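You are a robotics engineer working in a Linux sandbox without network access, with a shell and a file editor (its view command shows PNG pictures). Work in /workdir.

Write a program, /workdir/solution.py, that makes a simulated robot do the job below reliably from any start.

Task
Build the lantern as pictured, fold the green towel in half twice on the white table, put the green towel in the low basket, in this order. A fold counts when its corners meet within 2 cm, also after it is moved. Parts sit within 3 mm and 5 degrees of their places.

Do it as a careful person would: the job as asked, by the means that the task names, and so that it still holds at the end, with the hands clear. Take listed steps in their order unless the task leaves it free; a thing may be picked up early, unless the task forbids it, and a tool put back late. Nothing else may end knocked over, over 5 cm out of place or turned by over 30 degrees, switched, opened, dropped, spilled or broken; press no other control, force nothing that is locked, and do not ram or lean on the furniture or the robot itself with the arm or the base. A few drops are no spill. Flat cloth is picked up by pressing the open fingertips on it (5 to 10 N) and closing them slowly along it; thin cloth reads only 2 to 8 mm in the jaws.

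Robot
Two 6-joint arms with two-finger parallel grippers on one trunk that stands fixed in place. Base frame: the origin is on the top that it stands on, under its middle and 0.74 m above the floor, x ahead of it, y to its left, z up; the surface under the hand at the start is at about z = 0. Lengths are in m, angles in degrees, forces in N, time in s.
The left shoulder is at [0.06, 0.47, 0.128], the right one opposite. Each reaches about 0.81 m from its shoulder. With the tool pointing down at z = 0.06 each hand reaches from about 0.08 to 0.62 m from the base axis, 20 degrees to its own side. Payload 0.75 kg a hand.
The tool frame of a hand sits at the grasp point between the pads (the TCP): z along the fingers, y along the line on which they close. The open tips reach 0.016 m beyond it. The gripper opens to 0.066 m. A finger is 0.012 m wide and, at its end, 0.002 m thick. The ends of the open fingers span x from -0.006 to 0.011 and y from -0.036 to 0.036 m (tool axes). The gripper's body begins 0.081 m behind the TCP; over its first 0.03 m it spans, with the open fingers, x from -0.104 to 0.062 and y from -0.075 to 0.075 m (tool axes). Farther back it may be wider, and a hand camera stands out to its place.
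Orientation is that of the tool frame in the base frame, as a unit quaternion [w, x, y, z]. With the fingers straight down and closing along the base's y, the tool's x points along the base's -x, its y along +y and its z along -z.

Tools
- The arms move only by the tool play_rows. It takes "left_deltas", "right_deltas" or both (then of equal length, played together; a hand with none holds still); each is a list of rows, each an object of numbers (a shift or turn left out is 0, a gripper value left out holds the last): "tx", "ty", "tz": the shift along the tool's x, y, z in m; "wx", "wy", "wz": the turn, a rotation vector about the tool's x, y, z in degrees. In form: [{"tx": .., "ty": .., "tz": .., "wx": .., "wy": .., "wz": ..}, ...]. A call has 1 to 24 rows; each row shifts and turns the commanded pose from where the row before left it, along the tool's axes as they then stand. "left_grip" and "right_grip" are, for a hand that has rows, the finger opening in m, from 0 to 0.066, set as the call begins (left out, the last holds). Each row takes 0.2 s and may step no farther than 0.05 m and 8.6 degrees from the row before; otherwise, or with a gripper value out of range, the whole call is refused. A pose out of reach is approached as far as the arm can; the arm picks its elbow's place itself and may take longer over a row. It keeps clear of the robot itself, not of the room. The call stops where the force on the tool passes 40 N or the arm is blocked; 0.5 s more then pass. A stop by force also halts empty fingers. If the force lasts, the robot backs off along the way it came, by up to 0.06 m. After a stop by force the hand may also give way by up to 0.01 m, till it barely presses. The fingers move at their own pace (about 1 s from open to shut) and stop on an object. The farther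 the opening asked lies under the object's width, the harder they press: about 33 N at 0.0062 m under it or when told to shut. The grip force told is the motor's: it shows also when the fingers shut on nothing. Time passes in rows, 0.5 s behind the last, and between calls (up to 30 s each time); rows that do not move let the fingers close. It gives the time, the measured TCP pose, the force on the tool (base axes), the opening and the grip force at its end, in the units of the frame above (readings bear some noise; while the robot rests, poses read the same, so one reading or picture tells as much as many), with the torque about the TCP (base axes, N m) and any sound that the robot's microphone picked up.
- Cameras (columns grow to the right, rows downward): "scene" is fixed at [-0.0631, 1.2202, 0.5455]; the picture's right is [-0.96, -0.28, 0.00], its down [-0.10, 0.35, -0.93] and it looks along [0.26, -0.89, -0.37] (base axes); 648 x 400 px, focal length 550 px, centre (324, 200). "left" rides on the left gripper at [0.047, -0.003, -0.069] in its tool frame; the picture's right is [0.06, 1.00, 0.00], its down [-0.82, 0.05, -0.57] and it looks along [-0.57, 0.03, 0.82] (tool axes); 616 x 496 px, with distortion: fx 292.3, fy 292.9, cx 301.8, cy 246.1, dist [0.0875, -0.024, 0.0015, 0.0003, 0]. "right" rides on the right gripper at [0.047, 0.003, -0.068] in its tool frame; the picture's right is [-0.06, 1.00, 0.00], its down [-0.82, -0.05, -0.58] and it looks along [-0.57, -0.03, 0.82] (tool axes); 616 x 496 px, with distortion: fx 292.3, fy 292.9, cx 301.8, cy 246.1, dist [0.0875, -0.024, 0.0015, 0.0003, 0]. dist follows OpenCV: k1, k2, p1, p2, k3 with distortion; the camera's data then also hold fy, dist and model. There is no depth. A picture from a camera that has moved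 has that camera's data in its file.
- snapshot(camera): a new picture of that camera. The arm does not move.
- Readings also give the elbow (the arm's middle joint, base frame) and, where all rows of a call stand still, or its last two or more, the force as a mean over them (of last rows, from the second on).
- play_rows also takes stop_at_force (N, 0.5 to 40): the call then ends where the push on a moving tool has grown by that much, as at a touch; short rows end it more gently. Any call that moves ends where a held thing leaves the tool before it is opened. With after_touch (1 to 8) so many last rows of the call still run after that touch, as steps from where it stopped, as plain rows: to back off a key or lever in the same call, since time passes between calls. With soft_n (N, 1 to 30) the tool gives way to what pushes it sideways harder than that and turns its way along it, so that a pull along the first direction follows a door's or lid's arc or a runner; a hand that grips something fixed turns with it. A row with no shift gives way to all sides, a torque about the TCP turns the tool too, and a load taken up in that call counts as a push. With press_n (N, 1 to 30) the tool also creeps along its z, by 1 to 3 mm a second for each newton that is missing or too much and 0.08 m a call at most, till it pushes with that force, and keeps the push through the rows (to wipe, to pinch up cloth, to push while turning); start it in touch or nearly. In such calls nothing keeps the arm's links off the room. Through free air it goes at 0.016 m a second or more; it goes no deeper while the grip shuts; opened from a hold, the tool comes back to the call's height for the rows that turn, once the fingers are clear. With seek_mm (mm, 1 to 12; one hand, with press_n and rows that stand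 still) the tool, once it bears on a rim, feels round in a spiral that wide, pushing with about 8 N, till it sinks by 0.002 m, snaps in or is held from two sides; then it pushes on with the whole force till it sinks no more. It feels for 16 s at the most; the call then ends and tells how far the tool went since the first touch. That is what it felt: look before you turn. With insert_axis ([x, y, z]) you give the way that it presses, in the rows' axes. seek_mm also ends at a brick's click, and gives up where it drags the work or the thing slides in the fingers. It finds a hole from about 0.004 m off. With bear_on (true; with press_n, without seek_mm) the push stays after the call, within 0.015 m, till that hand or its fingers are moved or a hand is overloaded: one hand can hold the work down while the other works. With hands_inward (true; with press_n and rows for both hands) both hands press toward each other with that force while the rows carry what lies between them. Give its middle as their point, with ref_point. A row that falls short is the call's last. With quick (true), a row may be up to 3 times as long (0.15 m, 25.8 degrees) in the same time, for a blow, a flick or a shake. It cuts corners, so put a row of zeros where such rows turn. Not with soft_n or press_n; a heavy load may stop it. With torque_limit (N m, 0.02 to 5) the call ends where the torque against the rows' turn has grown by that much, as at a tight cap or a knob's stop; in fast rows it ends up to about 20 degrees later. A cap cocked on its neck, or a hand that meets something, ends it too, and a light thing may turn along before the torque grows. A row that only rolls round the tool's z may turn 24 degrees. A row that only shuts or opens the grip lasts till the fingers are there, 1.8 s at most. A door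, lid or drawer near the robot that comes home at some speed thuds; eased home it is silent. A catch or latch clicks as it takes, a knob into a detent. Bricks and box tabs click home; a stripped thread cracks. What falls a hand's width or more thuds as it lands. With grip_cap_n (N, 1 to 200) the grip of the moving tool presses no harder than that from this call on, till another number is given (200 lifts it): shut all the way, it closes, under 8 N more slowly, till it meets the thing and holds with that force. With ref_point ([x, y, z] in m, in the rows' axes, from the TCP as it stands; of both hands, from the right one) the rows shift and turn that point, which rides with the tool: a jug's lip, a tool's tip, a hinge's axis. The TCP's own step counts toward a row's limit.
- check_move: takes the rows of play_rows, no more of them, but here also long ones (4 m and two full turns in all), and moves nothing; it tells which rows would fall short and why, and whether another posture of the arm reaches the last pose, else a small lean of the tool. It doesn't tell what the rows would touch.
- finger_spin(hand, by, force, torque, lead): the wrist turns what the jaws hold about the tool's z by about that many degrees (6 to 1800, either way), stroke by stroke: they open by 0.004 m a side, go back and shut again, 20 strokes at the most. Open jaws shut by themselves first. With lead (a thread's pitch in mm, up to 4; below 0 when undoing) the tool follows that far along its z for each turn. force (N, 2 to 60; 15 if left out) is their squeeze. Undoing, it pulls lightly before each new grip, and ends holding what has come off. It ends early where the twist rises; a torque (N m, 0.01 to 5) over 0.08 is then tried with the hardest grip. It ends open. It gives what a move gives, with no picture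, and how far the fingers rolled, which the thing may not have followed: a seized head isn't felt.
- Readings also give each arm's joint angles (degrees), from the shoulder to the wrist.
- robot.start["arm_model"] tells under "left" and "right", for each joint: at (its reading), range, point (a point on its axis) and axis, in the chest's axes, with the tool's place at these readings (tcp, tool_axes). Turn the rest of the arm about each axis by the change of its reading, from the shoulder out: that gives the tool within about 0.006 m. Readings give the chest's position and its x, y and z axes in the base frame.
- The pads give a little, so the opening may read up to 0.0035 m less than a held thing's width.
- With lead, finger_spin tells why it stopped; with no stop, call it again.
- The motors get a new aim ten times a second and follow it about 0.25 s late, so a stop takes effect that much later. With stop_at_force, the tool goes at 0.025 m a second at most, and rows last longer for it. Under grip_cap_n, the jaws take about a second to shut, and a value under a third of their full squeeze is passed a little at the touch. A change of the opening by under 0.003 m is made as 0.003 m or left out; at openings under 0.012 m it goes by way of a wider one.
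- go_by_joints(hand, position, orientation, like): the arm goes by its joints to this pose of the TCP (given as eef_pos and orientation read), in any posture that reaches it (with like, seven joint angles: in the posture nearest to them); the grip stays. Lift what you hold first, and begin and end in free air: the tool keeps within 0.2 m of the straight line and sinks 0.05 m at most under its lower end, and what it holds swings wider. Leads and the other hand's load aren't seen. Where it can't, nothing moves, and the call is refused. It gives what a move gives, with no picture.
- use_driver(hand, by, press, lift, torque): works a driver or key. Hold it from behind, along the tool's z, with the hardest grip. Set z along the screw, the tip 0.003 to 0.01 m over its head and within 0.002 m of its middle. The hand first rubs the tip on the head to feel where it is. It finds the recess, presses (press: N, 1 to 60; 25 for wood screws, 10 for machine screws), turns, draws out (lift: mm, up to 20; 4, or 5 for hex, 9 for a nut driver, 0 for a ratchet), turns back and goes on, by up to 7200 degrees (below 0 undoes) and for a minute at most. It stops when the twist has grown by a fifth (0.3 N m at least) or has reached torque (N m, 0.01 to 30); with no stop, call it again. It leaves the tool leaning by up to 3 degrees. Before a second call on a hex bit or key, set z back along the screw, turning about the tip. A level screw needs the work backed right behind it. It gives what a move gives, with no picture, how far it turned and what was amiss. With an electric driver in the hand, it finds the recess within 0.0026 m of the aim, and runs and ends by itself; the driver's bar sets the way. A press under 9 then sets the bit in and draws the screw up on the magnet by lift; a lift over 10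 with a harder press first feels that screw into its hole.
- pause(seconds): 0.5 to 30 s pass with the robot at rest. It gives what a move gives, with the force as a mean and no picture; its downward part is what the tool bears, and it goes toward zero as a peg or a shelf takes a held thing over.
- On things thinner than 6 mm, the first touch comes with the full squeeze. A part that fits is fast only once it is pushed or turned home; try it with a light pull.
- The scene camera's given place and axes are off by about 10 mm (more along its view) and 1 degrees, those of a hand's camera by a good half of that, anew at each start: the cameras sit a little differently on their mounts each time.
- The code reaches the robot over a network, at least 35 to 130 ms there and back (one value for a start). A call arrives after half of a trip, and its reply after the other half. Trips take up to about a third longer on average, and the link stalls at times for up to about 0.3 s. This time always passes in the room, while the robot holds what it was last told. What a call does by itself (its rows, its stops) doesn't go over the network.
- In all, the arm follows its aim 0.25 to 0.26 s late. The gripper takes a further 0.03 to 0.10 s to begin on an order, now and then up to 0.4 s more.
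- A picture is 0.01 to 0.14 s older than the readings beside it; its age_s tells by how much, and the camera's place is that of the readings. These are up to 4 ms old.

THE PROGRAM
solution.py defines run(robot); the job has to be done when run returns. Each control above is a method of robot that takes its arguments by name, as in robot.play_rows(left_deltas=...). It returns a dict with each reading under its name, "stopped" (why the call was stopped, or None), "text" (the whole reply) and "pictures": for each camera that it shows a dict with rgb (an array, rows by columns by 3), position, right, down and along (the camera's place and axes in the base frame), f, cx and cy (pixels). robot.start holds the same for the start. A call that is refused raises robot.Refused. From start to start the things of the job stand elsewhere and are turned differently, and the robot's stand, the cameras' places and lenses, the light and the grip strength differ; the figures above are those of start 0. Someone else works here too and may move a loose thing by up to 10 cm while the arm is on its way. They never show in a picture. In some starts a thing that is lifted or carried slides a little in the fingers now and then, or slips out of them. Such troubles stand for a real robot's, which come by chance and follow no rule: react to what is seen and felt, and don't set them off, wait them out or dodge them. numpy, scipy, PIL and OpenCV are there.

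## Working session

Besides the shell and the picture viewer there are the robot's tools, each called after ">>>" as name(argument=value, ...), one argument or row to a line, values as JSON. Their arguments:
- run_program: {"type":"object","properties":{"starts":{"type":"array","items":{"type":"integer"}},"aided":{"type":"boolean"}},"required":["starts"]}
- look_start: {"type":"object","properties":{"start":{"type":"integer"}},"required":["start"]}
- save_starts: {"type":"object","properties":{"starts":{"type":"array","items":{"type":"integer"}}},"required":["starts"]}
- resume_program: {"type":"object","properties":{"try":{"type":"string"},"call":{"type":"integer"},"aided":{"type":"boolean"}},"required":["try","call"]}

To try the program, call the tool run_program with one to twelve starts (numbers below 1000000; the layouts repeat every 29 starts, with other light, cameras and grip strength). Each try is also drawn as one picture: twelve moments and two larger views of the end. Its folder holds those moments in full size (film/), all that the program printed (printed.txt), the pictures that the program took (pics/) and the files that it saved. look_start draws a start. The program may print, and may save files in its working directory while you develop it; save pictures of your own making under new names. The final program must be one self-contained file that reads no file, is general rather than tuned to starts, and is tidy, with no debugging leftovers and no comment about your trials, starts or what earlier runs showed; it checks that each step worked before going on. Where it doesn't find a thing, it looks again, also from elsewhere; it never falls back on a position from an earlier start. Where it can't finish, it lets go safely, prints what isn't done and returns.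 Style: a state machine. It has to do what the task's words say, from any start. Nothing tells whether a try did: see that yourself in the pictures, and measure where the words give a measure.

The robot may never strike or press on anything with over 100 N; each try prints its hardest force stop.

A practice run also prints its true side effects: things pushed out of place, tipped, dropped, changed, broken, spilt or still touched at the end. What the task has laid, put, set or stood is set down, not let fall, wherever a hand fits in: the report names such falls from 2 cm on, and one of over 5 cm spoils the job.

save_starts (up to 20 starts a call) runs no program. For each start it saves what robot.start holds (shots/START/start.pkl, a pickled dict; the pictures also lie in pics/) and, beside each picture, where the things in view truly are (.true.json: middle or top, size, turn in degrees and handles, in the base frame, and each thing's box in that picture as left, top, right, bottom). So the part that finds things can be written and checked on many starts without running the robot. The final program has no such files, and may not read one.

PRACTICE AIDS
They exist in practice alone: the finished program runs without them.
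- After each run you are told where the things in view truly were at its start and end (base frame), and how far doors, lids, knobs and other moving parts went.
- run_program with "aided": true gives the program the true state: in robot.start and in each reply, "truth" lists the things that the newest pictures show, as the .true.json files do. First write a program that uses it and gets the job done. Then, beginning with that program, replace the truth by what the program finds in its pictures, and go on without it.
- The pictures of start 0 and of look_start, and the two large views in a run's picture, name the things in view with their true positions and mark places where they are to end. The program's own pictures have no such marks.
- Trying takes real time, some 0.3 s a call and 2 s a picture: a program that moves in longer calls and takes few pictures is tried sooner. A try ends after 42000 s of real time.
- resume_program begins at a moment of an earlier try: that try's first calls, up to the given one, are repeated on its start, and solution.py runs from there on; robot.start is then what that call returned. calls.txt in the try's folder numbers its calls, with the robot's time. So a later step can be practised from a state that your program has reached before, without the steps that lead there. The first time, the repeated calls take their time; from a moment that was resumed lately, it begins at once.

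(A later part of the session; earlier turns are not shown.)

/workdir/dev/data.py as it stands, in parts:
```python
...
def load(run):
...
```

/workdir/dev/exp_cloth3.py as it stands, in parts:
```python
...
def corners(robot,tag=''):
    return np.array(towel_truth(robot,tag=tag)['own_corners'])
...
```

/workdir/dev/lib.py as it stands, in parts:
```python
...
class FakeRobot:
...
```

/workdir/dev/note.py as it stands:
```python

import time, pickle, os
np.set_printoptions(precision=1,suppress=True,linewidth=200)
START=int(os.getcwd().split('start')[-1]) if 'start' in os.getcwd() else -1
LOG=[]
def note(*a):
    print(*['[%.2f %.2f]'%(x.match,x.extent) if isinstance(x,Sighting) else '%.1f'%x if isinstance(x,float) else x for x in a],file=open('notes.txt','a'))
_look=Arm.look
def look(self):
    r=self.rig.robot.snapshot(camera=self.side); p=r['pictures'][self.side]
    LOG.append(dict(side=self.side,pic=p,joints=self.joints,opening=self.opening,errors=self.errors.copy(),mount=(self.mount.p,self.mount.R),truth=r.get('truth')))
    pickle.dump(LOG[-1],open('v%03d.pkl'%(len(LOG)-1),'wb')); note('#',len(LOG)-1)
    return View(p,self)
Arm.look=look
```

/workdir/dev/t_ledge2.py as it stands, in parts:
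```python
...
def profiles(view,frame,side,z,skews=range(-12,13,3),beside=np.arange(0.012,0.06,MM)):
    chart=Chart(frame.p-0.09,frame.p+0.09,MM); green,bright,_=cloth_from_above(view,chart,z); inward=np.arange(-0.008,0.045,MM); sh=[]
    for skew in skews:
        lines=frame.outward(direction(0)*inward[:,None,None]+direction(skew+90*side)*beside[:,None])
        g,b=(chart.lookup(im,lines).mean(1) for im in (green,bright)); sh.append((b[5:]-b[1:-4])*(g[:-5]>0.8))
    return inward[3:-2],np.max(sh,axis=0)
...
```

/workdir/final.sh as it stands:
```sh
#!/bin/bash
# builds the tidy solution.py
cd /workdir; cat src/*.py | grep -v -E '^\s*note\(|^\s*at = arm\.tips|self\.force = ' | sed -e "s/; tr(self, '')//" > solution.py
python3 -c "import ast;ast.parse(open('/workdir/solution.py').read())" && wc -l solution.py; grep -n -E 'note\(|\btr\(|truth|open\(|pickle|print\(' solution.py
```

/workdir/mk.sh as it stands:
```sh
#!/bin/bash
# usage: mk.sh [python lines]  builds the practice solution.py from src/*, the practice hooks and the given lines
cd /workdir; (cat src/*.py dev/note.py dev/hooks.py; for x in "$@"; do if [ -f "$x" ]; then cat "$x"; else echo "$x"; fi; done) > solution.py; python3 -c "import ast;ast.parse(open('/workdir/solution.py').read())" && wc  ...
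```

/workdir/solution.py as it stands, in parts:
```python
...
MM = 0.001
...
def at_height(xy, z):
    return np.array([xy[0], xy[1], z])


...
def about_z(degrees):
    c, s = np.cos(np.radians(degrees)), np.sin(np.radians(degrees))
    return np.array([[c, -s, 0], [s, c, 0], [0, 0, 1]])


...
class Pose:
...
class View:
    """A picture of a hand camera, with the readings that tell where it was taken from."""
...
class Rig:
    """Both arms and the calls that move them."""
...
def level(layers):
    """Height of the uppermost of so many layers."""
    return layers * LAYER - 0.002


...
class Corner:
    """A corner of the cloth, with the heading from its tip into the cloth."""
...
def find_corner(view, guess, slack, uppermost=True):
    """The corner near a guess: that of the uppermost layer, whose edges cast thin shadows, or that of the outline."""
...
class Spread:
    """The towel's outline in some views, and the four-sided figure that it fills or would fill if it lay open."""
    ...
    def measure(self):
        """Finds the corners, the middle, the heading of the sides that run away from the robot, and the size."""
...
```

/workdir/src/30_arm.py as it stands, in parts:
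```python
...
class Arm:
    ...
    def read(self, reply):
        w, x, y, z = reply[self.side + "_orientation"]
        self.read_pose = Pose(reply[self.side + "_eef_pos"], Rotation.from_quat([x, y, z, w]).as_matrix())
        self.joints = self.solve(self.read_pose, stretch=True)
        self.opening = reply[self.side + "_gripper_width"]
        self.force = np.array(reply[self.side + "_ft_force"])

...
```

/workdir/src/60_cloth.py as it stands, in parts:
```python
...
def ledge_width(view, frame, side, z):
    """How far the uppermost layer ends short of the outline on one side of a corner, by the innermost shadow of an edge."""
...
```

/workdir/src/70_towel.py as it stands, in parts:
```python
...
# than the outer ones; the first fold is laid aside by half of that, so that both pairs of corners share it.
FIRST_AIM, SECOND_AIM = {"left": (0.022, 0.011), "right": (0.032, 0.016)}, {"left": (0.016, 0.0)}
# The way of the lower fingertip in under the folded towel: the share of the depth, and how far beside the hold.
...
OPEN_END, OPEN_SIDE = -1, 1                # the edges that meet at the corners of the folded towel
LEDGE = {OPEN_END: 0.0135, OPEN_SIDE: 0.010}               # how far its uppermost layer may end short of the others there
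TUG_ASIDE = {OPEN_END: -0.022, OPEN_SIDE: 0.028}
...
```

View /workdir/out/m.png

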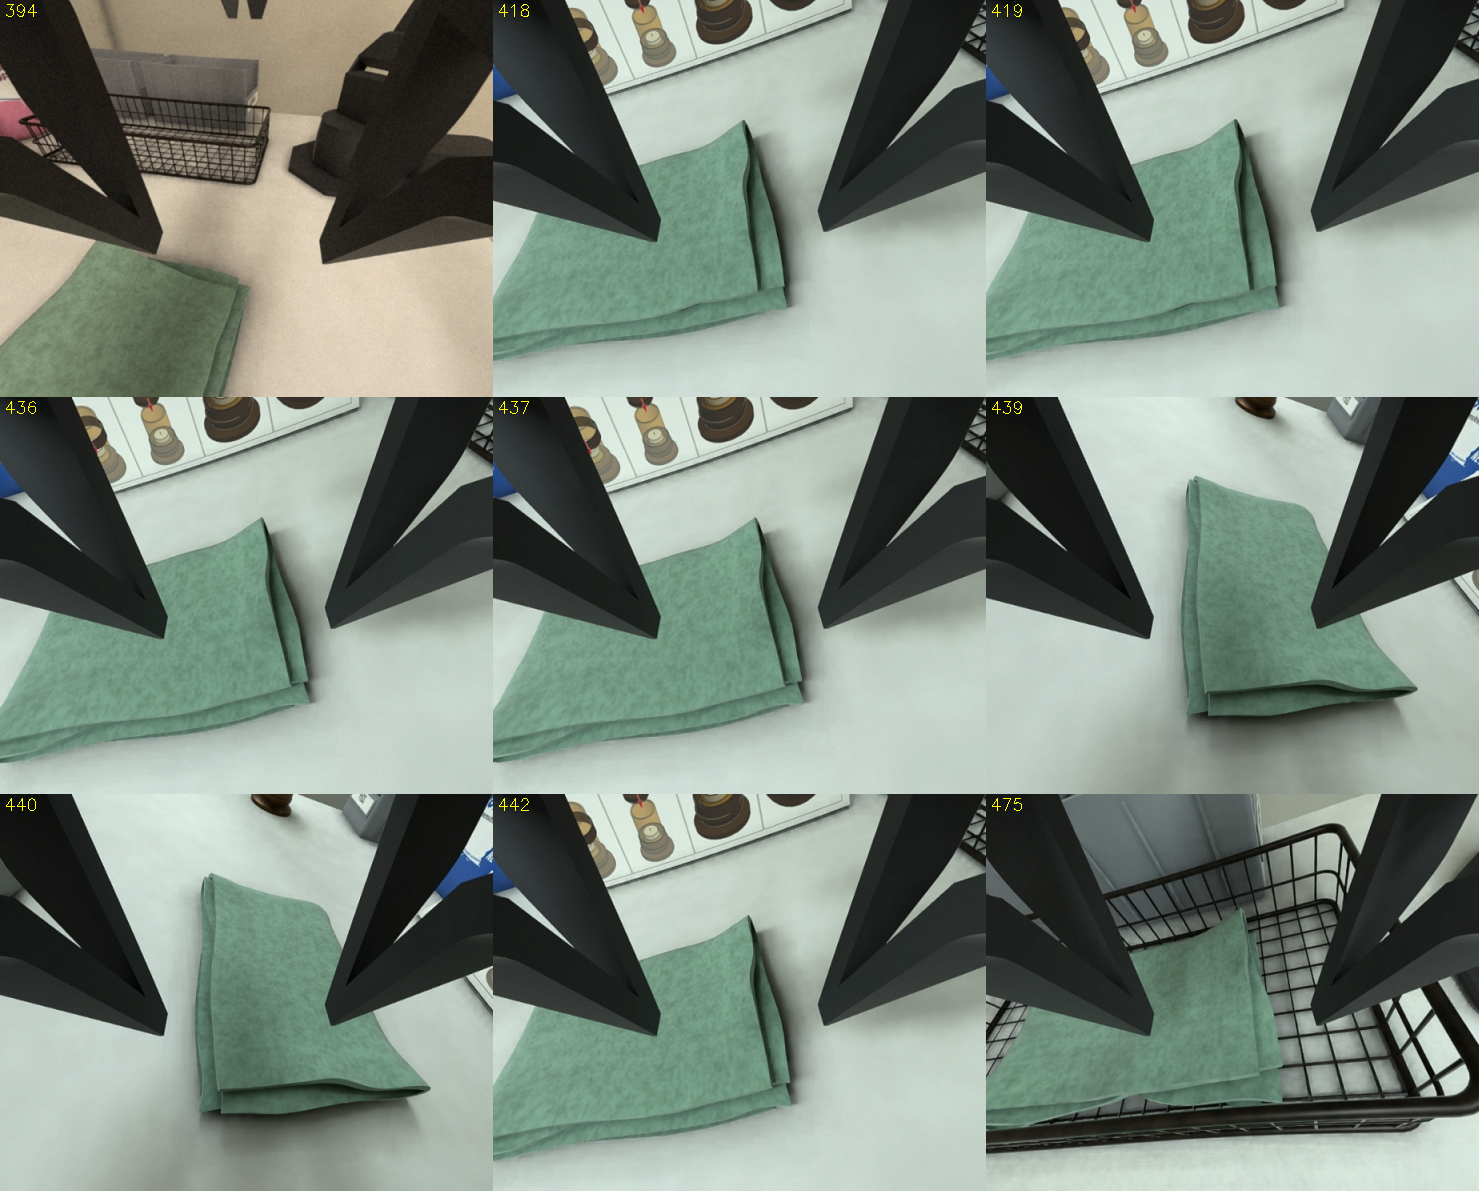

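```bash
cd /workdir && sed -n 1,30p dev/v.py; grep -n -A22 '^class View' src/20_camera.py; cat runs/165_start311/pics/440_right.json | head -c 700; grep -n '^FIRST_AIM' final_154.py
```

```text
import sys; sys.path.insert(0,'/workdir/dev')
from lib import *
def loadv(run,i,rig=None):
    run=glob.glob(f'/workdir/runs/{run}*')[0]; d=pickle.load(open(f'{run}/v{i:03d}.pkl','rb'))
    rig=rig or Rig(FakeRobot(int(run.split('start')[1]))); a=getattr(rig,d['side'])
    a.errors=d['errors']; a.mount=Pose(*d['mount']); a.joints=d['joints']; a.opening=d['opening']
    v=View(d['pic'],a); v.truth=d.get('truth'); return v
def whole(v,label='',k=0.75):
    im=cv2.resize(cv2.rotate(rgb8(v),cv2.ROTATE_180),None,fx=k,fy=k,interpolation=cv2.INTER_AREA); cv2.putText(im,str(label),(4,16),0,0.55,(0,255,255),1); return im
if __name__=='__main__':
    tiles([whole(loadv(sys.argv[1],int(i)),i,float(sys.argv[3])) for i in sys.argv[4:]],int(sys.argv[2]))
43:class View:
44-    """A picture of a hand camera, with the readings that tell where it was taken from."""
45-
46-    def __init__(self, picture, arm):
47-        self.arm, self.joints, self.opening = arm, arm.joints, arm.opening
48-        self.focal = np.array([picture["f"], picture["fy"]])
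49-        self.centre = np.array([picture["cx"], picture["cy"]]) - 0.5
50-        self.lens = np.array(picture["dist"], float)
51-        self.light = blurred((picture["rgb"].astype(np.float32) / 255) ** 2.2, 0.7)
52-        self.height, self.width = self.light.shape[:2]
53-        self.white = np.median(self.light[self.light[..., 1] >= np.percentile(self.light[..., 1], 85)], axis=0)
54-        self.light /= self.white
55-        coolness = np.clip(blurred((self.light[..., 2] + 0.03) / (self.light[..., 0] + 0.03), 0.7), 0.6, 1.05) ** 3
56-        self.channels = np.dstack([self.light, coolness])
57-        self.place()
58-
59-    def place(self):
60-        """Takes the camera's pose and the fingers' outline from the arm's present calibration."""
61-        self.tool = self.arm.true_pose(self.joints)
62-        self.camera = self.tool * self.arm.mount
63-        far, _, near = FINGER_EDGES
64-        outline = np.array([far[0] + (far[0] - far[1]) * 0.6, far[1], near[0] + [-1, -4.5, 3], near[1],
65-                            near[1] + [4, 15, -6], near[1] + [4, 70, -6], [-20, 70, -50]])
{"position": [0.1757, -0.1882, 0.16], "right": [-0.9314, 0.0758, -0.3561], "down": [-0.147, 0.8164, 0.5584], "along": [0.333, 0.5724, -0.7493], "f": 292.3, "cx": 301.8, "cy": 246.1, "fy": 292.9, "dist": [0.0875, -0.024, 0.0015, 0.0003, 0], "model": "radial", "age_s": 0.096}1516:FIRST_AIM, SECOND_AIM = {"left": (0.022, 0.011), "right": (0.032, 0.016)}, {"left": (0.016, -0.004)}
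```

```bash
cd /workdir && ls runs/154_start286 | head; cat > /tmp/l.py <<'E'
import sys; sys.path.insert(0,'/workdir/dev')
from t_ledge2 import *
import json
def raw(run,n):
    f=glob.glob('/workdir/runs/%s/pics/%03d_*.png'%(run,n))[0]; pic=json.load(open(f[:-3]+'json')); pic['rgb']=cv2.imread(f)[...,::-1]
    a=Rig(FakeRobot(0)).right; v=View(pic,a); a.tint=v.white/v.white[1]
    v.camera=Pose(np.array(pic['position']),np.array([pic['right'],pic['down'],pic['along']]).T); return v
for d in sorted(glob.glob('/workdir/runs/165_*')):
    run=d.split('/')[-1]; out=[]; prev=None
    for f in sorted(glob.glob(d+'/pics/*_right.json'))[-30:]:
        p=json.load(open(f)); n=int(f.split('/')[-1][:3])
        if p['position'][2]<0.175 and p['along'][1]>0.4 and p['position'][0]<0.26 and prev==n-1:
            v=raw(run,n); s=Spread([v],level(2)).measure(); c=find_corner(v,Corner(at_height(s.corners[0].tip,level(2)),s.turn+45),0.035,False)
            x,sh=profiles(v,Pose(at_height(c.tip,0),about_z(s.turn)),1,level(4))
            out.append('%d: '%n+' '.join('%d:%.2f'%(round(x[i]/MM),sh[i]) for i in range(1,len(sh)-1) if sh[i]>=sh[max(0,i-2):i+3].max() and sh[i]>0.1))
        prev=n
    print(run[-3:],' | '.join(out))
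E
./mk.sh >/dev/null; python3 /tmp/l.py 2>&1 | tail -15; cp final_165.py solution.py
```

```text
calls.txt
film
film.png
pics
printed.txt
solution.py
Traceback (most recent call last):
  File "/tmp/l.py", line 13, in <module>
    v=raw(run,n); s=Spread([v],level(2)).measure(); c=find_corner(v,Corner(at_height(s.corners[0].tip,level(2)),s.turn+45),0.035,False)
                                                      ~~~~~~~~~~~^^^^^^^^^^^^^^^^^^^^^^^^^^^^^^^^^^^^^^^^^^^^^^^^^^^^^^^^^^^^^^^^^^^^^^
  File "/workdir/src/60_cloth.py", line 70, in find_corner
    note("corner", chart.place(cell) / MM, headings[0][cell], headings[1][cell], "%.2f %.2f" % (scores[0][cell], scores[1][cell]))
    ^^^^
NameError: name 'note' is not defined. Did you mean: 'None'?
```

```bash
cd /workdir && sed -i "s/^import json$/import json; find_corner.__globals__['note']=lambda *a:None/" /tmp/l.py && cp /tmp/l.py dev/t_side.py && python3 /tmp/l.py 2>&1 | tail -15; python3 - <<'E'
import glob,cv2,numpy as np
ims=[]
for s in (283,286,287):
    f=sorted(glob.glob('/workdir/runs/154_start%d/pics/*.png'%s))[-1]; im=cv2.rotate(cv2.imread(f),cv2.ROTATE_180)[120:460,150:480]; cv2.putText(im,str(s),(4,16),0,0.55,(0,255,255),1); ims.append(im)
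cv2.imwrite('/workdir/out/m.png',np.hstack(ims))
E
```

```text
300 566: 34:0.10 | 599: 32:0.10
301 391: -2:0.19 8:0.48
302 418: -1:0.16 21:0.49 | 435: 10:0.32 14:0.32 | 449: -2:0.17 6:0.35 | 476: -2:0.12 7:0.46
303 400: -2:0.12 8:0.14 17:0.30 | 413: 0:0.42
304 433: 10:0.44 21:0.12 36:0.11 | 446: 3:0.38
305 434: 2:0.12 11:0.41 | 450: 2:0.34 5:0.26
306 435: 33:0.10 36:0.11 | 461: 37:0.13
307 403: 0:0.10 10:0.33
308 501: 11:0.49 | 514: 3:0.48 39:0.10
309 433: 4:0.42 28:0.11 39:0.14
310 415: 16:0.45 | 430: 7:0.37
311 440: 7:0.48
```

View /workdir/out/m.png

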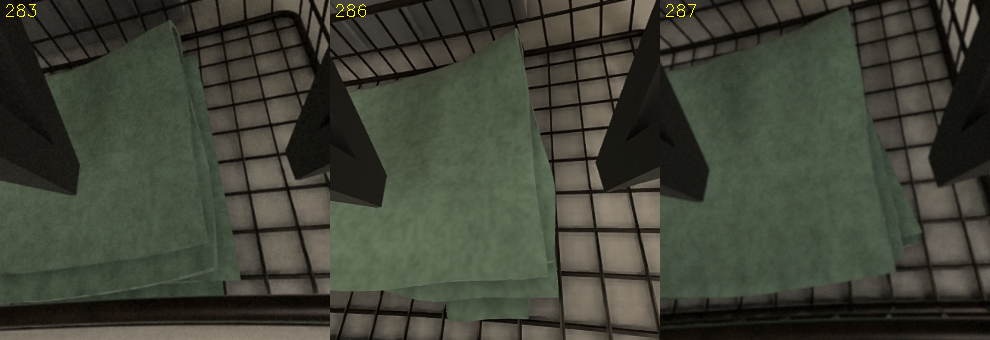

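```bash
cd /workdir && python3 - <<'E'
src=open('/workdir/dev/t_side.py').read().split('for d in sorted')[0]; exec(src)
for d in sorted(glob.glob('/workdir/runs/154_*')+glob.glob('/workdir/runs/165_*')):
    run=d.split('/')[-1]; n=int(sorted(glob.glob(d+'/pics/*_right.png'))[-1].split('/')[-1][:3]); v=raw(run,n)
    s=Spread([v],level(2)); tip=at_height(s.rim[(s.rim@[1,-1]).argmin()],level(2)); c=find_corner(v,Corner(tip,-45),0.035,False)
    if c is None: print(run,None); continue
    top=find_corner(v,Corner(at_height(c.tip,level(4)+0.005),-45),0.035)
    x,sh=profiles(v,Pose(at_height(c.tip,0),about_z(-90)),1,level(4)+0.005)
    print(run[-3:],'side %d'%round(ledge_width(v,Pose(at_height(c.tip,0),about_z(-90)),1,level(4)+0.005)/MM),'end %d'%round(ledge_width(v,Pose(at_height(c.tip,0),about_z(0)),-1,level(4)+0.005)/MM),'top',top and ((top.tip-c.tip)[:2]/MM).round(),' '.join('%d:%.2f'%(round(x[i]/MM),sh[i]) for i in range(1,len(sh)-1) if sh[i]>=sh[max(0,i-2):i+3].max() and sh[i]>0.1))
E
```

```text
278 side 9 end 11 top [9. 3.] 6:0.42 9:0.54
279 side 0 end 9 top [10.  5.] 
280 side -5 end 8 top [-1.  1.] 
281 side 8 end 4 top [-1. -8.] 8:0.39
282 side 0 end 15 top [14.  7.] 
283 side 15 end 8 top [-1.  2.] 4:0.63 7:0.52 15:0.38
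284 side 7 end 12 top [1. 6.] 0:0.49 7:0.46
285 side 12 end 13 top [ 2. -3.] 4:0.65 12:0.45
286 side 12 end -1 top [-2. -5.] -1:0.19 12:0.49
287 side 0 end 17 top [2. 3.] -4:0.17
288 side 0 end 11 top [-2.  2.] 1:0.18 5:0.11
289 side 0 end 12 top [11.  6.] 2:0.15 5:0.14
300 side 0 end 10 top [1. 3.] 
301 side 8 end 9 top [0. 4.] 0:0.40 8:0.71
302 side 8 end 15 top [14.  7.] 8:0.45
303 side 2 end 11 top [-1. -2.] -1:0.40 2:0.47 15:0.12 20:0.15
304 side 10 end 13 top [1. 0.] 10:0.38 18:0.17
305 side 7 end 11 top [1. 4.] -1:0.22 7:0.49
306 side 1 end 12 top [6. 5.] 1:0.57
307 side 9 end 12 top [0. 0.] -2:0.12 3:0.27 9:0.39
308 side 8 end 17 top [-2.  2.] 2:0.41 8:0.52
309 side 16 end 3 top [-1. -2.] 1:0.29 11:0.16 16:0.20
310 side 10 end 9 top [7. 1.] 10:0.52 26:0.10
311 side 11 end 10 top [  9. -11.] -2:0.20 11:0.60
```

```bash
cd /workdir && sed -i 's/{"left": (0.016, 0.0)}/{"left": (0.016, -0.002)}/; s/OPEN_SIDE: 0.010}               #/OPEN_SIDE: 0.0075}              #/' src/70_towel.py && ./final.sh && diff solution.py final_165.py; cp solution.py final_166.py
```

```text
2243 solution.py
2084:            print(f"{self.state}: {trouble}")
2189:            print("check_fold: the corners do not meet")
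2231:        print("Not done: " + "; ".join(undone) if undone else "Done.")
1518c1518
< FIRST_AIM, SECOND_AIM = {"left": (0.022, 0.011), "right": (0.032, 0.016)}, {"left": (0.016, -0.002)}
---
> FIRST_AIM, SECOND_AIM = {"left": (0.022, 0.011), "right": (0.032, 0.016)}, {"left": (0.016, 0.0)}
1526c1526
< LEDGE = {OPEN_END: 0.0135, OPEN_SIDE: 0.0075}              # how far its uppermost layer may end short of the others there
---
> LEDGE = {OPEN_END: 0.0135, OPEN_SIDE: 0.010}               # how far its uppermost layer may end short of the others there
```

>>> run_program(
  starts=[312,313,314,315,316,317,318,319,320,321,322,323],
)

```text
start 312: the program ran to its end; ended at 984 s after 569 calls; force stops 0; side effects: none; picture: runs/166_start312/film.png
truly, at the start (base frame, m): lantern foot middle [0.182, 0.113, 0.015], turned -69.0 degrees; lantern cup middle [0.182, 0.328, 0.007], turned 123.0 degrees; lantern tealight middle [0.514, 0.193, 0.009], turned 103.0 degrees; lantern glass middle [0.338, 0.157, 0.035], turned 103.0 degrees; lantern band middle [0.395, 0.337, 0.008], turned -11.0 degrees; lantern crown middle [0.091, 0.238, 0.013], turned -74.0 degrees; green towel middle [0.356, -0.119, 0.004], its own corners [[0.215, -0.349, 0.003], [0.36, -0.229, 0.008], [0.481, 0.119, 0.003], [0.389, -0.061, 0.008]], 81% lying open; white table top [0.35, -0.1, 0.0], turned -90.0 degrees; low basket top [0.385, -0.47, 0.004], turned -90.0 degrees; leaflet middle [0.652, -0.118, 0.133], turned -86.0 degrees; low basket middle [0.385, -0.47, 0.034], turned -90.0 degrees; laundry powder box middle [0.7, 0.25, 0.118], turned -90.0 degrees
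truly, at the end (base frame, m): lantern foot middle [0.324, 0.43, 0.015], turned -7.0 degrees; lantern glass middle [0.324, 0.431, 0.059], turned 143.0 degrees; lantern band middle [0.324, 0.43, 0.032], turned 20.0 degrees; lantern crown middle [0.324, 0.431, 0.1], turned -4.0 degrees; green towel middle [0.375, -0.459, 0.016], its own corners [[0.267, -0.398, 0.007], [0.265, -0.397, 0.013], [0.254, -0.411, 0.008], [0.264, -0.401, 0.024]], 26% lying open; white table top [0.35, -0.1, 0.0], turned -90.0 degrees; low basket top [0.385, -0.47, 0.004], turned -90.0 degrees; low basket middle [0.385, -0.47, 0.034], turned -90.0 degrees; parts bin middle [0.395, -0.66, 0.063], turned -90.0 degrees; lid middle [0.7, -0.45, 0.249], turned -90.0 degrees; parts bin middle [0.65, 0.46, 0.063], turned -90.0 degrees; fabric softener middle [0.7, -0.45, 0.132], turned -90.0 degrees
truly, parts that move: washing machine start button slides from 0 (shut) to 2 (open) mm: -0 at the start, -0 to -0 on the way, -0 at the end
pick_part: the cup has been moved
fit_part: the tealight does not go in
pick_part: the fingers have missed the band
pick_part: the fingers have missed the band
Done.

start 313: the program ran to its end; ended at 685 s after 405 calls; force stops 0; side effects: none; picture: runs/166_start313/film.png
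truly, at the start (base frame, m): lantern foot middle [0.112, 0.094, 0.015], turned -138.0 degrees; lantern cup middle [0.392, 0.319, 0.007], turned 46.0 degrees; lantern tealight middle [0.264, 0.349, 0.009], turned -99.0 degrees; lantern glass middle [0.342, 0.215, 0.035], turned -153.0 degrees; lantern band middle [0.484, 0.29, 0.008], turned -105.0 degrees; lantern crown middle [0.097, 0.332, 0.013], turned 93.0 degrees; green towel middle [0.379, -0.098, 0.004], its own corners [[0.244, -0.331, 0.003], [0.386, -0.207, 0.008], [0.499, 0.143, 0.003], [0.411, -0.039, 0.008]], 81% lying open; white table top [0.35, -0.1, 0.0], turned -90.0 degrees; low basket top [0.374, -0.463, 0.004], turned -92.0 degrees; leaflet middle [0.652, -0.12, 0.133], turned -86.0 degrees; laundry powder box middle [0.7, 0.25, 0.118], turned -90.0 degrees; low basket middle [0.374, -0.463, 0.034], turned -92.0 degrees; parts bin middle [0.65, 0.46, 0.063], turned -90.0 degrees
truly, at the end (base frame, m): lantern foot middle [0.335, 0.431, 0.015], turned -47.0 degrees; lantern glass middle [0.336, 0.432, 0.059], turned -113.0 degrees; lantern band middle [0.336, 0.432, 0.032], turned -96.0 degrees; lantern crown middle [0.336, 0.432, 0.1], turned 161.0 degrees; green towel middle [0.366, -0.454, 0.016], its own corners [[0.261, -0.383, 0.007], [0.255, -0.384, 0.012], [0.258, -0.383, 0.019], [0.262, -0.376, 0.025]], 26% lying open; white table top [0.35, -0.1, 0.0], turned -90.0 degrees; low basket top [0.374, -0.463, 0.004], turned -92.0 degrees; low basket middle [0.374, -0.463, 0.034], turned -92.0 degrees; parts bin middle [0.395, -0.66, 0.063], turned -90.0 degrees; lid middle [0.7, -0.45, 0.249], turned -90.0 degrees; parts bin middle [0.65, 0.46, 0.063], turned -90.0 degrees; fabric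 softener middle [0.7, -0.45, 0.132], turned -90.0 degrees
truly, parts that move: washing machine start button slides from 0 (shut) to 2 (open) mm: -0 at the start, -0 to -0 on the way, -0 at the end; washing machine power button slides from 0 (shut) to 2 (open) mm: -0 at the start, -0 to -0 on the way, -0 at the end
Done.

start 314: the program ran to its end; ended at 868 s after 511 calls; force stops 0; side effects: none; picture: runs/166_start314/film.png
truly, at the start (base frame, m): lantern foot middle [0.192, 0.168, 0.015], turned -65.0 degrees; lantern cup middle [0.369, 0.345, 0.007], turned 60.0 degrees; lantern tealight middle [0.128, 0.282, 0.009], turned -21.0 degrees; lantern glass middle [0.461, 0.279, 0.035], turned -1.0 degrees; lantern band middle [0.237, 0.438, 0.008], turned 59.0 degrees; lantern crown middle [0.489, 0.186, 0.013], turned -71.0 degrees; green towel middle [0.331, -0.11, 0.004], its own corners [[0.196, -0.343, 0.003], [0.338, -0.219, 0.008], [0.451, 0.131, 0.003], [0.363, -0.051, 0.008]], 81% lying open; white table top [0.35, -0.1, 0.0], turned -90.0 degrees; low basket top [0.384, -0.467, 0.004], turned -91.0 degrees; leaflet middle [0.655, -0.106, 0.133], turned -93.0 degrees; low basket middle [0.384, -0.467, 0.034], turned -91.0 degrees
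truly, at the end (base frame, m): lantern foot middle [0.424, 0.441, 0.015], turned -35.0 degrees; lantern glass middle [0.424, 0.442, 0.059], turned -10.0 degrees; lantern band middle [0.425, 0.441, 0.032], turned 63.0 degrees; lantern crown middle [0.423, 0.442, 0.1], turned -71.0 degrees; green towel middle [0.36, -0.457, 0.016], its own corners [[0.257, -0.395, 0.007], [0.251, -0.392, 0.012], [0.24, -0.396, 0.013], [0.253, -0.392, 0.028]], 27% lying open; white table top [0.35, -0.1, 0.0], turned -90.0 degrees; low basket top [0.384, -0.467, 0.004], turned -91.0 degrees; low basket middle [0.384, -0.467, 0.034], turned -91.0 degrees; parts bin middle [0.395, -0.66, 0.063], turned -90.0 degrees; lid middle [0.7, -0.45, 0.249], turned -90.0 degrees; parts bin middle [0.65, 0.46, 0.063], turned -90.0 degrees; fabric softener middle [0.7, -0.45, 0.132], turned -90.0 degrees
truly, parts that move: washing machine start button slides from 0 (shut) to 2 (open) mm: -0 at the start, -0 to -0 on the way, -0 at the end
Done.

start 315: the program ran to its end; ended at 722 s after 437 calls; force stops 0; side effects: none; picture: runs/166_start315/film.png
truly, at the start (base frame, m): lantern foot middle [0.134, 0.111, 0.015], turned 167.0 degrees; lantern cup middle [0.119, 0.276, 0.007], turned 29.0 degrees; lantern tealight middle [0.248, 0.256, 0.009], turned -6.0 degrees; lantern glass middle [0.459, 0.257, 0.035], turned -156.0 degrees; lantern band middle [0.44, 0.422, 0.008], turned 60.0 degrees; lantern crown middle [0.312, 0.145, 0.013], turned -166.0 degrees; green towel middle [0.36, -0.116, 0.004], its own corners [[0.228, -0.35, 0.003], [0.368, -0.225, 0.008], [0.476, 0.127, 0.003], [0.391, -0.057, 0.008]], 81% lying open; white table top [0.35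, -0.1, 0.0], turned -90.0 degrees; low basket top [0.382, -0.455, 0.004], turned -92.0 degrees; leaflet middle [0.637, -0.079, 0.133], turned -87.0 degrees; low basket middle [0.382, -0.455, 0.034], turned -92.0 degrees; laundry powder box middle [0.7, 0.25, 0.118], turned -90.0 degrees
truly, at the end (base frame, m): lantern foot middle [0.314, 0.411, 0.015], turned -133.0 degrees; lantern glass middle [0.314, 0.412, 0.059], turned -135.0 degrees; lantern band middle [0.315, 0.412, 0.032], turned 76.0 degrees; lantern crown middle [0.314, 0.411, 0.1], turned -125.0 degrees; green towel middle [0.38, -0.447, 0.017], its own corners [[0.273, -0.374, 0.007], [0.271, -0.371, 0.013], [0.274, -0.378, 0.019], [0.276, -0.38, 0.026]], 26% lying open; white table top [0.35, -0.1, 0.0], turned -90.0 degrees; low basket top [0.382, -0.455, 0.004], turned -92.0 degrees; low basket middle [0.382, -0.455, 0.034], turned -92.0 degrees; parts bin middle [0.395, -0.66, 0.063], turned -90.0 degrees; parts bin middle [0.65, 0.46, 0.063], turned -90.0 degrees; fabric softener middle [0.7, -0.45, 0.132], turned -90.0 degrees
truly, parts that move: washing machine start button slides from 0 (shut) to 2 (open) mm: -0 at the start, -0 to -0 on the way, -0 at the end; washing machine power button slides from 0 (shut) to 2 (open) mm: -0 at the start, -0 to -0 on the way, -0 at the end
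pick_part: the fingers have missed the band
Done.

start 316: the program ran to its end; ended at 742 s after 447 calls; force stops 0; side effects: none; picture: runs/166_start316/film.png
truly, at the start (base frame, m): lantern foot middle [0.25, 0.51, 0.015], turned 92.0 degrees; lantern cup middle [0.289, 0.637, 0.007], turned 18.0 degrees; lantern tealight middle [0.455, 0.515, 0.009], turned 28.0 degrees; lantern glass middle [0.413, 0.386, 0.035], turned -54.0 degrees; lantern band middle [0.353, 0.486, 0.008], turned -2.0 degrees; lantern crown middle [0.24, 0.386, 0.013], turned 20.0 degrees; green towel middle [0.371, 0.088, 0.004], its own corners [[0.237, -0.146, 0.003], [0.378, -0.021, 0.008], [0.489, 0.33, 0.003], [0.402, 0.147, 0.008]], 81% lying open; white table top [0.35, 0.1, 0.0], turned -90.0 degrees; low basket top [0.35, -0.254, 0.004], turned -90.0 degrees; parts bin middle [0.395, -0.46, 0.063], turned -90.0 degrees; low basket middle [0.35, -0.254, 0.034], turned -90.0 degrees; parts bin middle [0.65, -0.46, 0.063], turned -90.0 degrees; lid middle [0.7, -0.25, 0.249], turned -90.0 degrees; fabric softener middle [0.7, -0.25, 0.132], turned -90.0 degrees
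truly, at the end (base frame, m): lantern foot middle [0.398, 0.616, 0.015], turned 102.0 degrees; lantern glass middle [0.397, 0.616, 0.059], turned -14.0 degrees; lantern band middle [0.397, 0.617, 0.032], turned 18.0 degrees; lantern crown middle [0.397, 0.616, 0.1], turned 69.0 degrees; green towel middle [0.349, -0.234, 0.018], its own corners [[0.251, -0.164, 0.007], [0.24, -0.163, 0.026], [0.243, -0.168, 0.029], [0.246, -0.168, 0.035]], 24% lying open; white table top [0.35, 0.1, 0.0], turned -90.0 degrees; low basket top [0.35, -0.254, 0.004], turned -90.0 degrees; parts bin middle [0.395, -0.46, 0.063], turned -90.0 degrees; low basket middle [0.35, -0.254, 0.034], turned -90.0 degrees; parts bin middle [0.65, -0.46, 0.063], turned -90.0 degrees; laundry powder box middle [0.7, 0.45, 0.118], turned -90.0 degrees
truly, parts that move: washing machine start button slides from 0 (shut) to 2 (open) mm: -0 at the start, -0 to -0 on the way, -0 at the end
Done.

start 317: the program ran to its end; ended at 780 s after 443 calls; force stops 0; side effects: none; picture: runs/166_start317/film.png
truly, at the start (base frame, m): lantern foot middle [0.14, 0.176, 0.015], turned -114.0 degrees; lantern cup middle [0.246, 0.407, 0.007], turned -132.0 degrees; lantern tealight middle [0.393, 0.273, 0.009], turned -175.0 degrees; lantern glass middle [0.471, 0.173, 0.035], turned -94.0 degrees; lantern band middle [0.12, 0.298, 0.008], turned -161.0 degrees; lantern crown middle [0.375, 0.353, 0.013], turned -119.0 degrees; green towel middle [0.306, -0.111, 0.004], its own corners [[0.19, -0.354, 0.003], [0.322, -0.22, 0.008], [0.407, 0.138, 0.003], [0.334, -0.051, 0.008]], 81% lying open; white table top [0.35, -0.1, 0.0], turned -90.0 degrees; low basket top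 [0.377, -0.461, 0.004], turned -90.0 degrees; leaflet middle [0.639, -0.08, 0.133], turned -93.0 degrees; laundry powder box middle [0.7, 0.25, 0.118], turned -90.0 degrees; low basket middle [0.377, -0.461, 0.034], turned -90.0 degrees
truly, at the end (base frame, m): lantern foot middle [0.433, 0.457, 0.015], turned -83.0 degrees; lantern glass middle [0.433, 0.458, 0.059], turned -86.0 degrees; lantern band middle [0.433, 0.458, 0.032], turned -129.0 degrees; lantern crown middle [0.432, 0.457, 0.1], turned -62.0 degrees; green towel middle [0.356, -0.453, 0.016], its own corners [[0.247, -0.395, 0.007], [0.242, -0.394, 0.012], [0.233, -0.399, 0.017], [0.243, -0.392, 0.024]], 26% lying open; white table top [0.35, -0.1, 0.0], turned -90.0 degrees; low basket top [0.377, -0.461, 0.004], turned -90.0 degrees; low basket middle [0.377, -0.461, 0.034], turned -90.0 degrees; parts bin middle [0.395, -0.66, 0.063], turned -90.0 degrees; lid middle [0.7, -0.45, 0.249], turned -90.0 degrees; parts bin middle [0.65, 0.46, 0.063], turned -90.0 degrees; fabric softener middle [0.7, -0.45, 0.132], turned -90.0 degrees
truly, parts that move: washing machine start button slides from 0 (shut) to 2 (open) mm: -0 at the start, -0 to -0 on the way, -0 at the end
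pick_part: stopped in row 5 (left hand): the held thing left the tool
Done.

start 318: the program ran to its end; ended at 768 s after 439 calls; force stops 0; side effects: none; picture: runs/166_start318/film.png
truly, at the start (base frame, m): lantern foot middle [0.198, 0.094, 0.015], turned -130.0 degrees; lantern cup middle [0.166, 0.304, 0.007], turned 25.0 degrees; lantern tealight middle [0.39, 0.308, 0.009], turned 101.0 degrees; lantern glass middle [0.399, 0.39, 0.035], turned -9.0 degrees; lantern band middle [0.545, 0.275, 0.008], turned -8.0 degrees; lantern crown middle [0.272, 0.411, 0.013], turned 103.0 degrees; green towel middle [0.371, -0.112, 0.004], its own corners [[0.237, -0.346, 0.003], [0.378, -0.221, 0.008], [0.489, 0.13, 0.003], [0.402, -0.053, 0.008]], 81% lying open; white table top [0.35, -0.1, 0.0], turned -90.0 degrees; low basket top [0.389, -0.456, 0.004], turned -88.0 degrees; low basket middle [0.389, -0.456, 0.034], turned -88.0 degrees; leaflet middle [0.65, -0.079, 0.133], turned -91.0 degrees; laundry powder box middle [0.7, 0.25, 0.118], turned -90.0 degrees; lid middle [0.7, -0.45, 0.249], turned -90.0 degrees; fabric softener middle [0.7, -0.45, 0.132], turned -90.0 degrees
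truly, at the end (base frame, m): lantern glass middle [0.469, 0.48, 0.059], turned -90.0 degrees; lantern crown middle [0.469, 0.479, 0.1], turned 23.0 degrees; green towel middle [0.367, -0.447, 0.016], its own corners [[0.255, -0.386, 0.007], [0.248, -0.388, 0.012], [0.255, -0.386, 0.02], [0.258, -0.387, 0.027]], 27% lying open; white table top [0.35, -0.1, 0.0], turned -90.0 degrees; low basket top [0.389, -0.456, 0.004], turned -88.0 degrees; low basket middle [0.389, -0.456, 0.034], turned -88.0 degrees; parts bin middle [0.395, -0.66, 0.063], turned -90.0 degrees; lid middle [0.7, -0.45, 0.249], turned -90.0 degrees; parts bin middle [0.65, 0.46, 0.063], turned -90.0 degrees; fabric softener middle [0.7, -0.45, 0.132], turned -90.0 degrees
truly, parts that move: washing machine start button slides from 0 (shut) to 2 (open) mm: -0 at the start, -0 to -0 on the way, -0 at the end
pick_part: the fingers have missed the band
Done.

start 319: the program ran to its end; ended at 801 s after 475 calls; force stops 0; side effects: none; picture: runs/166_start319/film.png
truly, at the start (base frame, m): lantern foot middle [0.202, 0.163, 0.015], turned 112.0 degrees; lantern cup middle [0.057, 0.283, 0.007], turned -40.0 degrees; lantern tealight middle [0.357, 0.383, 0.009], turned 27.0 degrees; lantern glass middle [0.532, 0.204, 0.035], turned 68.0 degrees; lantern band middle [0.513, 0.323, 0.008], turned -103.0 degrees; lantern crown middle [0.386, 0.216, 0.013], turned -1.0 degrees; green towel middle [0.397, -0.118, 0.004], its own corners [[0.275, -0.356, 0.003], [0.409, -0.228, 0.008], [0.504, 0.129, 0.003], [0.426, -0.058, 0.008]], 81% lying open; white table top [0.35, -0.1, 0.0], turned -90.0 degrees; low basket top [0.383, -0.454, 0.004], turned -89.0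 degrees; leaflet middle [0.645, -0.074, 0.133], turned -91.0 degrees; low basket middle [0.383, -0.454, 0.034], turned -89.0 degrees; laundry powder box middle [0.7, 0.25, 0.118], turned -90.0 degrees
truly, at the end (base frame, m): lantern foot middle [0.436, 0.454, 0.015], turned 133.0 degrees; lantern glass middle [0.436, 0.454, 0.059], turned 37.0 degrees; lantern band middle [0.436, 0.454, 0.032], turned 22.0 degrees; lantern crown middle [0.435, 0.455, 0.1], turned -12.0 degrees; green towel middle [0.373, -0.443, 0.017], its own corners [[0.259, -0.384, 0.007], [0.251, -0.388, 0.011], [0.26, -0.386, 0.019], [0.262, -0.381, 0.024]], 26% lying open; white table top [0.35, -0.1, 0.0], turned -90.0 degrees; low basket top [0.383, -0.454, 0.004], turned -89.0 degrees; low basket middle [0.383, -0.454, 0.034], turned -89.0 degrees; parts bin middle [0.395, -0.66, 0.063], turned -90.0 degrees; parts bin middle [0.65, 0.46, 0.063], turned -90.0 degrees; fabric softener middle [0.7, -0.45, 0.132], turned -90.0 degrees
truly, parts that move: washing machine start button slides from 0 (shut) to 2 (open) mm: -0 at the start, -0 to -0 on the way, -0 at the end
fit_part: stopped in row 7 (left hand): the held thing left the tool
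check_part: the cup does not sit in its place
pick_part: the cup has been moved
pick_part: a finger has come down on the glass
Done.

start 320: the program ran to its end; ended at 888 s after 525 calls; force stops 0; side effects: none; picture: runs/166_start320/film.png
truly, at the start (base frame, m): lantern foot middle [0.278, 0.164, 0.015], turned -119.0 degrees; lantern cup middle [0.156, 0.237, 0.007], turned 17.0 degrees; lantern tealight middle [0.168, 0.358, 0.009], turned 9.0 degrees; lantern glass middle [0.491, 0.194, 0.035], turned 159.0 degrees; lantern band middle [0.36, 0.308, 0.008], turned 86.0 degrees; lantern crown middle [0.021, 0.215, 0.013], turned 52.0 degrees; green towel middle [0.391, -0.103, 0.004], its own corners [[0.257, -0.337, 0.003], [0.398, -0.212, 0.008], [0.509, 0.139, 0.003], [0.422, -0.044, 0.008]], 81% lying open; white table top [0.35, -0.1, 0.0], turned -90.0 degrees; low basket top [0.365, -0.463, 0.004], turned -88.0 degrees; leaflet middle [0.645, -0.083, 0.133], turned -91.0 degrees; low basket middle [0.365, -0.463, 0.034], turned -88.0 degrees; laundry powder box middle [0.7, 0.25, 0.118], turned -90.0 degrees
truly, at the end (base frame, m): lantern foot middle [0.33, 0.429, 0.015], turned -68.0 degrees; lantern glass middle [0.331, 0.429, 0.059], turned 169.0 degrees; lantern band middle [0.33, 0.428, 0.032], turned 109.0 degrees; lantern crown middle [0.331, 0.429, 0.1], turned 104.0 degrees; green towel middle [0.369, -0.463, 0.016], its own corners [[0.261, -0.393, 0.007], [0.254, -0.39, 0.012], [0.256, -0.405, 0.019], [0.264, -0.397, 0.026]], 27% lying open; white table top [0.35, -0.1, 0.0], turned -90.0 degrees; low basket top [0.365, -0.463, 0.004], turned -88.0 degrees; low basket middle [0.365, -0.463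, 0.034], turned -88.0 degrees; parts bin middle [0.395, -0.66, 0.063], turned -90.0 degrees; lid middle [0.7, -0.45, 0.249], turned -90.0 degrees; parts bin middle [0.65, 0.46, 0.063], turned -90.0 degrees; fabric softener middle [0.7, -0.45, 0.132], turned -90.0 degrees
truly, parts that move: washing machine start button slides from 0 (shut) to 2 (open) mm: -0 at the start, -0 to -0 on the way, -0 at the end
pick_part: stopped in row 5 (left hand): the held thing left the tool
fit_part: stopped in row 6 (left hand): the held thing left the tool
check_part: the crown does not sit in its place
pick_part: the crown has been moved
Done.

start 321: the program ran to its end; ended at 726 s after 435 calls; force stops 0; side effects: none; picture: runs/166_start321/film.png
truly, at the start (base frame, m): lantern foot middle [0.176, 0.268, 0.015], turned -8.0 degrees; lantern cup middle [0.418, 0.376, 0.007], turned -84.0 degrees; lantern tealight middle [0.264, 0.118, 0.009], turned -103.0 degrees; lantern glass middle [0.32, 0.317, 0.035], turned 168.0 degrees; lantern band middle [0.5, 0.286, 0.008], turned 100.0 degrees; lantern crown middle [0.319, 0.463, 0.013], turned -140.0 degrees; green towel middle [0.327, -0.092, 0.004], its own corners [[0.229, -0.343, 0.003], [0.35, -0.199, 0.008], [0.409, 0.164, 0.003], [0.349, -0.029, 0.008]], 81% lying open; white table top [0.35, -0.1, 0.0], turned -90.0 degrees; low basket top [0.388, -0.462, 0.004], turned -91.0 degrees; leaflet middle [0.625, -0.094, 0.133], turned -92.0 degrees; low basket middle [0.388, -0.462, 0.034], turned -91.0 degrees; laundry powder box middle [0.7, 0.25, 0.118], turned -90.0 degrees
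truly, at the end (base frame, m): lantern foot middle [0.456, 0.481, 0.015], turned -37.0 degrees; lantern glass middle [0.456, 0.481, 0.059], turned 107.0 degrees; lantern band middle [0.457, 0.481, 0.032], turned 26.0 degrees; lantern crown middle [0.456, 0.481, 0.1], turned 131.0 degrees; green towel middle [0.39, -0.456, 0.017], its own corners [[0.281, -0.402, 0.007], [0.272, -0.393, 0.016], [0.274, -0.394, 0.022], [0.281, -0.394, 0.028]], 27% lying open; white table top [0.35, -0.1, 0.0], turned -90.0 degrees; low basket top [0.388, -0.462, 0.004], turned -91.0 degrees; low basket middle [0.388, -0.462, 0.034], turned -91.0 degrees; parts bin middle [0.395, -0.66, 0.063], turned -90.0 degrees; lid middle [0.7, -0.45, 0.249], turned -90.0 degrees; parts bin middle [0.65, 0.46, 0.063], turned -90.0 degrees; fabric softener middle [0.7, -0.45, 0.132], turned -90.0 degrees
truly, parts that move: washing machine start button slides from 0 (shut) to 2 (open) mm: -0 at the start, -0 to -0 on the way, -0 at the end
check_part: the tealight does not sit in its place
Done.

start 322: the program ran to its end; ended at 740 s after 422 calls; force stops 0; side effects: none; picture: runs/166_start322/film.png
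truly, at the start (base frame, m): lantern foot middle [0.16, 0.188, 0.015], turned -140.0 degrees; lantern cup middle [0.196, 0.399, 0.007], turned -122.0 degrees; lantern tealight middle [0.301, 0.423, 0.009], turned 57.0 degrees; lantern glass middle [0.573, 0.171, 0.035], turned -159.0 degrees; lantern band middle [0.435, 0.295, 0.008], turned 22.0 degrees; lantern crown middle [0.373, 0.164, 0.013], turned -96.0 degrees; green towel middle [0.371, -0.112, 0.004], its own corners [[0.238, -0.346, 0.003], [0.378, -0.221, 0.008], [0.489, 0.13, 0.003], [0.402, -0.053, 0.008]], 81% lying open; white table top [0.35, -0.1, 0.0], turned -90.0 degrees; low basket top [0.398, -0.463, 0.004], turned -91.0 degrees; leaflet middle [0.647, -0.104, 0.133], turned -94.0 degrees; laundry powder box middle [0.7, 0.25, 0.118], turned -90.0 degrees
truly, at the end (base frame, m): lantern foot middle [0.407, 0.415, 0.015], turned -70.0 degrees; lantern glass middle [0.407, 0.415, 0.059], turned -128.0 degrees; lantern band middle [0.408, 0.415, 0.032], turned 36.0 degrees; lantern crown middle [0.407, 0.415, 0.1], turned -55.0 degrees; green towel middle [0.393, -0.451, 0.016], its own corners [[0.284, -0.385, 0.007], [0.28, -0.381, 0.013], [0.282, -0.384, 0.023], [0.288, -0.382, 0.029]], 27% lying open; white table top [0.35, -0.1, 0.0], turned -90.0 degrees; low basket top [0.398, -0.463, 0.004], turned -91.0 degrees; low basket middle [0.398, -0.463, 0.034], turned -91.0 degrees; parts bin middle [0.395, -0.66, 0.063], turned -90.0 degrees; lid middle [0.7, -0.45, 0.249], turned -90.0 degrees; parts bin middle [0.65, 0.46, 0.063], turned -90.0 degrees; fabric softener middle [0.7, -0.45, 0.132], turned -90.0 degrees
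truly, parts that move: washing machine start button slides from 0 (shut) to 2 (open) mm: -0 at the start, -0 to -0 on the way, -0 at the end
pick_part: a finger has come down on the glass
pick_part: stopped in row 4 (left hand): the held thing left the tool
Done.

start 323: the program ran to its end; ended at 871 s after 519 calls; force stops 1, the hardest at 43 N; side effects: none; picture: runs/166_start323/film.png
truly, at the start (base frame, m): lantern foot middle [0.289, 0.175, 0.015], turned -179.0 degrees; lantern cup middle [0.455, 0.323, 0.007], turned 58.0 degrees; lantern tealight middle [0.44, 0.204, 0.009], turned 66.0 degrees; lantern glass middle [0.55, 0.311, 0.035], turned 105.0 degrees; lantern band middle [0.069, 0.245, 0.008], turned 104.0 degrees; lantern crown middle [0.239, 0.35, 0.013], turned -5.0 degrees; green towel middle [0.405, -0.105, 0.004], its own corners [[0.269, -0.338, 0.003], [0.411, -0.214, 0.008], [0.526, 0.135, 0.003], [0.437, -0.047, 0.008]], 81% lying open; white table top [0.35, -0.1, 0.0], turned -90.0 degrees; low basket top [0.455, -0.468, 0.004], turned -91.0 degrees; leaflet middle [0.66, -0.116, 0.133], turned -89.0 degrees; low basket middle [0.455, -0.468, 0.034], turned -91.0 degrees; laundry powder box middle [0.7, 0.25, 0.118], turned -90.0 degrees
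truly, at the end (base frame, m): lantern foot middle [0.333, 0.428, 0.015], turned -129.0 degrees; lantern glass middle [0.334, 0.428, 0.059], turned 105.0 degrees; lantern band middle [0.335, 0.428, 0.032], turned 175.0 degrees; lantern crown middle [0.334, 0.429, 0.1], turned 25.0 degrees; green towel middle [0.456, -0.466, 0.019], its own corners [[0.357, -0.401, 0.007], [0.341, -0.401, 0.012], [0.341, -0.415, 0.016], [0.348, -0.408, 0.027]], 26% lying open; white table top [0.35, -0.1, 0.0], turned -90.0 degrees; low basket top [0.455, -0.468, 0.004], turned -91.0 degrees; low basket middle [0.455, -0.468, 0.034], turned -91.0 degrees; parts bin middle [0.395, -0.66, 0.063], turned -90.0 degrees; lid middle [0.7, -0.45, 0.249], turned -90.0 degrees; parts bin middle [0.65, 0.46, 0.063], turned -90.0 degrees; fabric softener middle [0.7, -0.45, 0.132], turned -90.0 degrees
truly, parts that move: washing machine start button slides from 0 (shut) to 2 (open) mm: -0 at the start, -0 to -0 on the way, -0 at the end
pick_part: the fingers have missed the band
pick_up_towel: stopped in row 9 (right hand): the force on the tool passed its limit at 43 N (the readings are from after the stop)
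Done.
```

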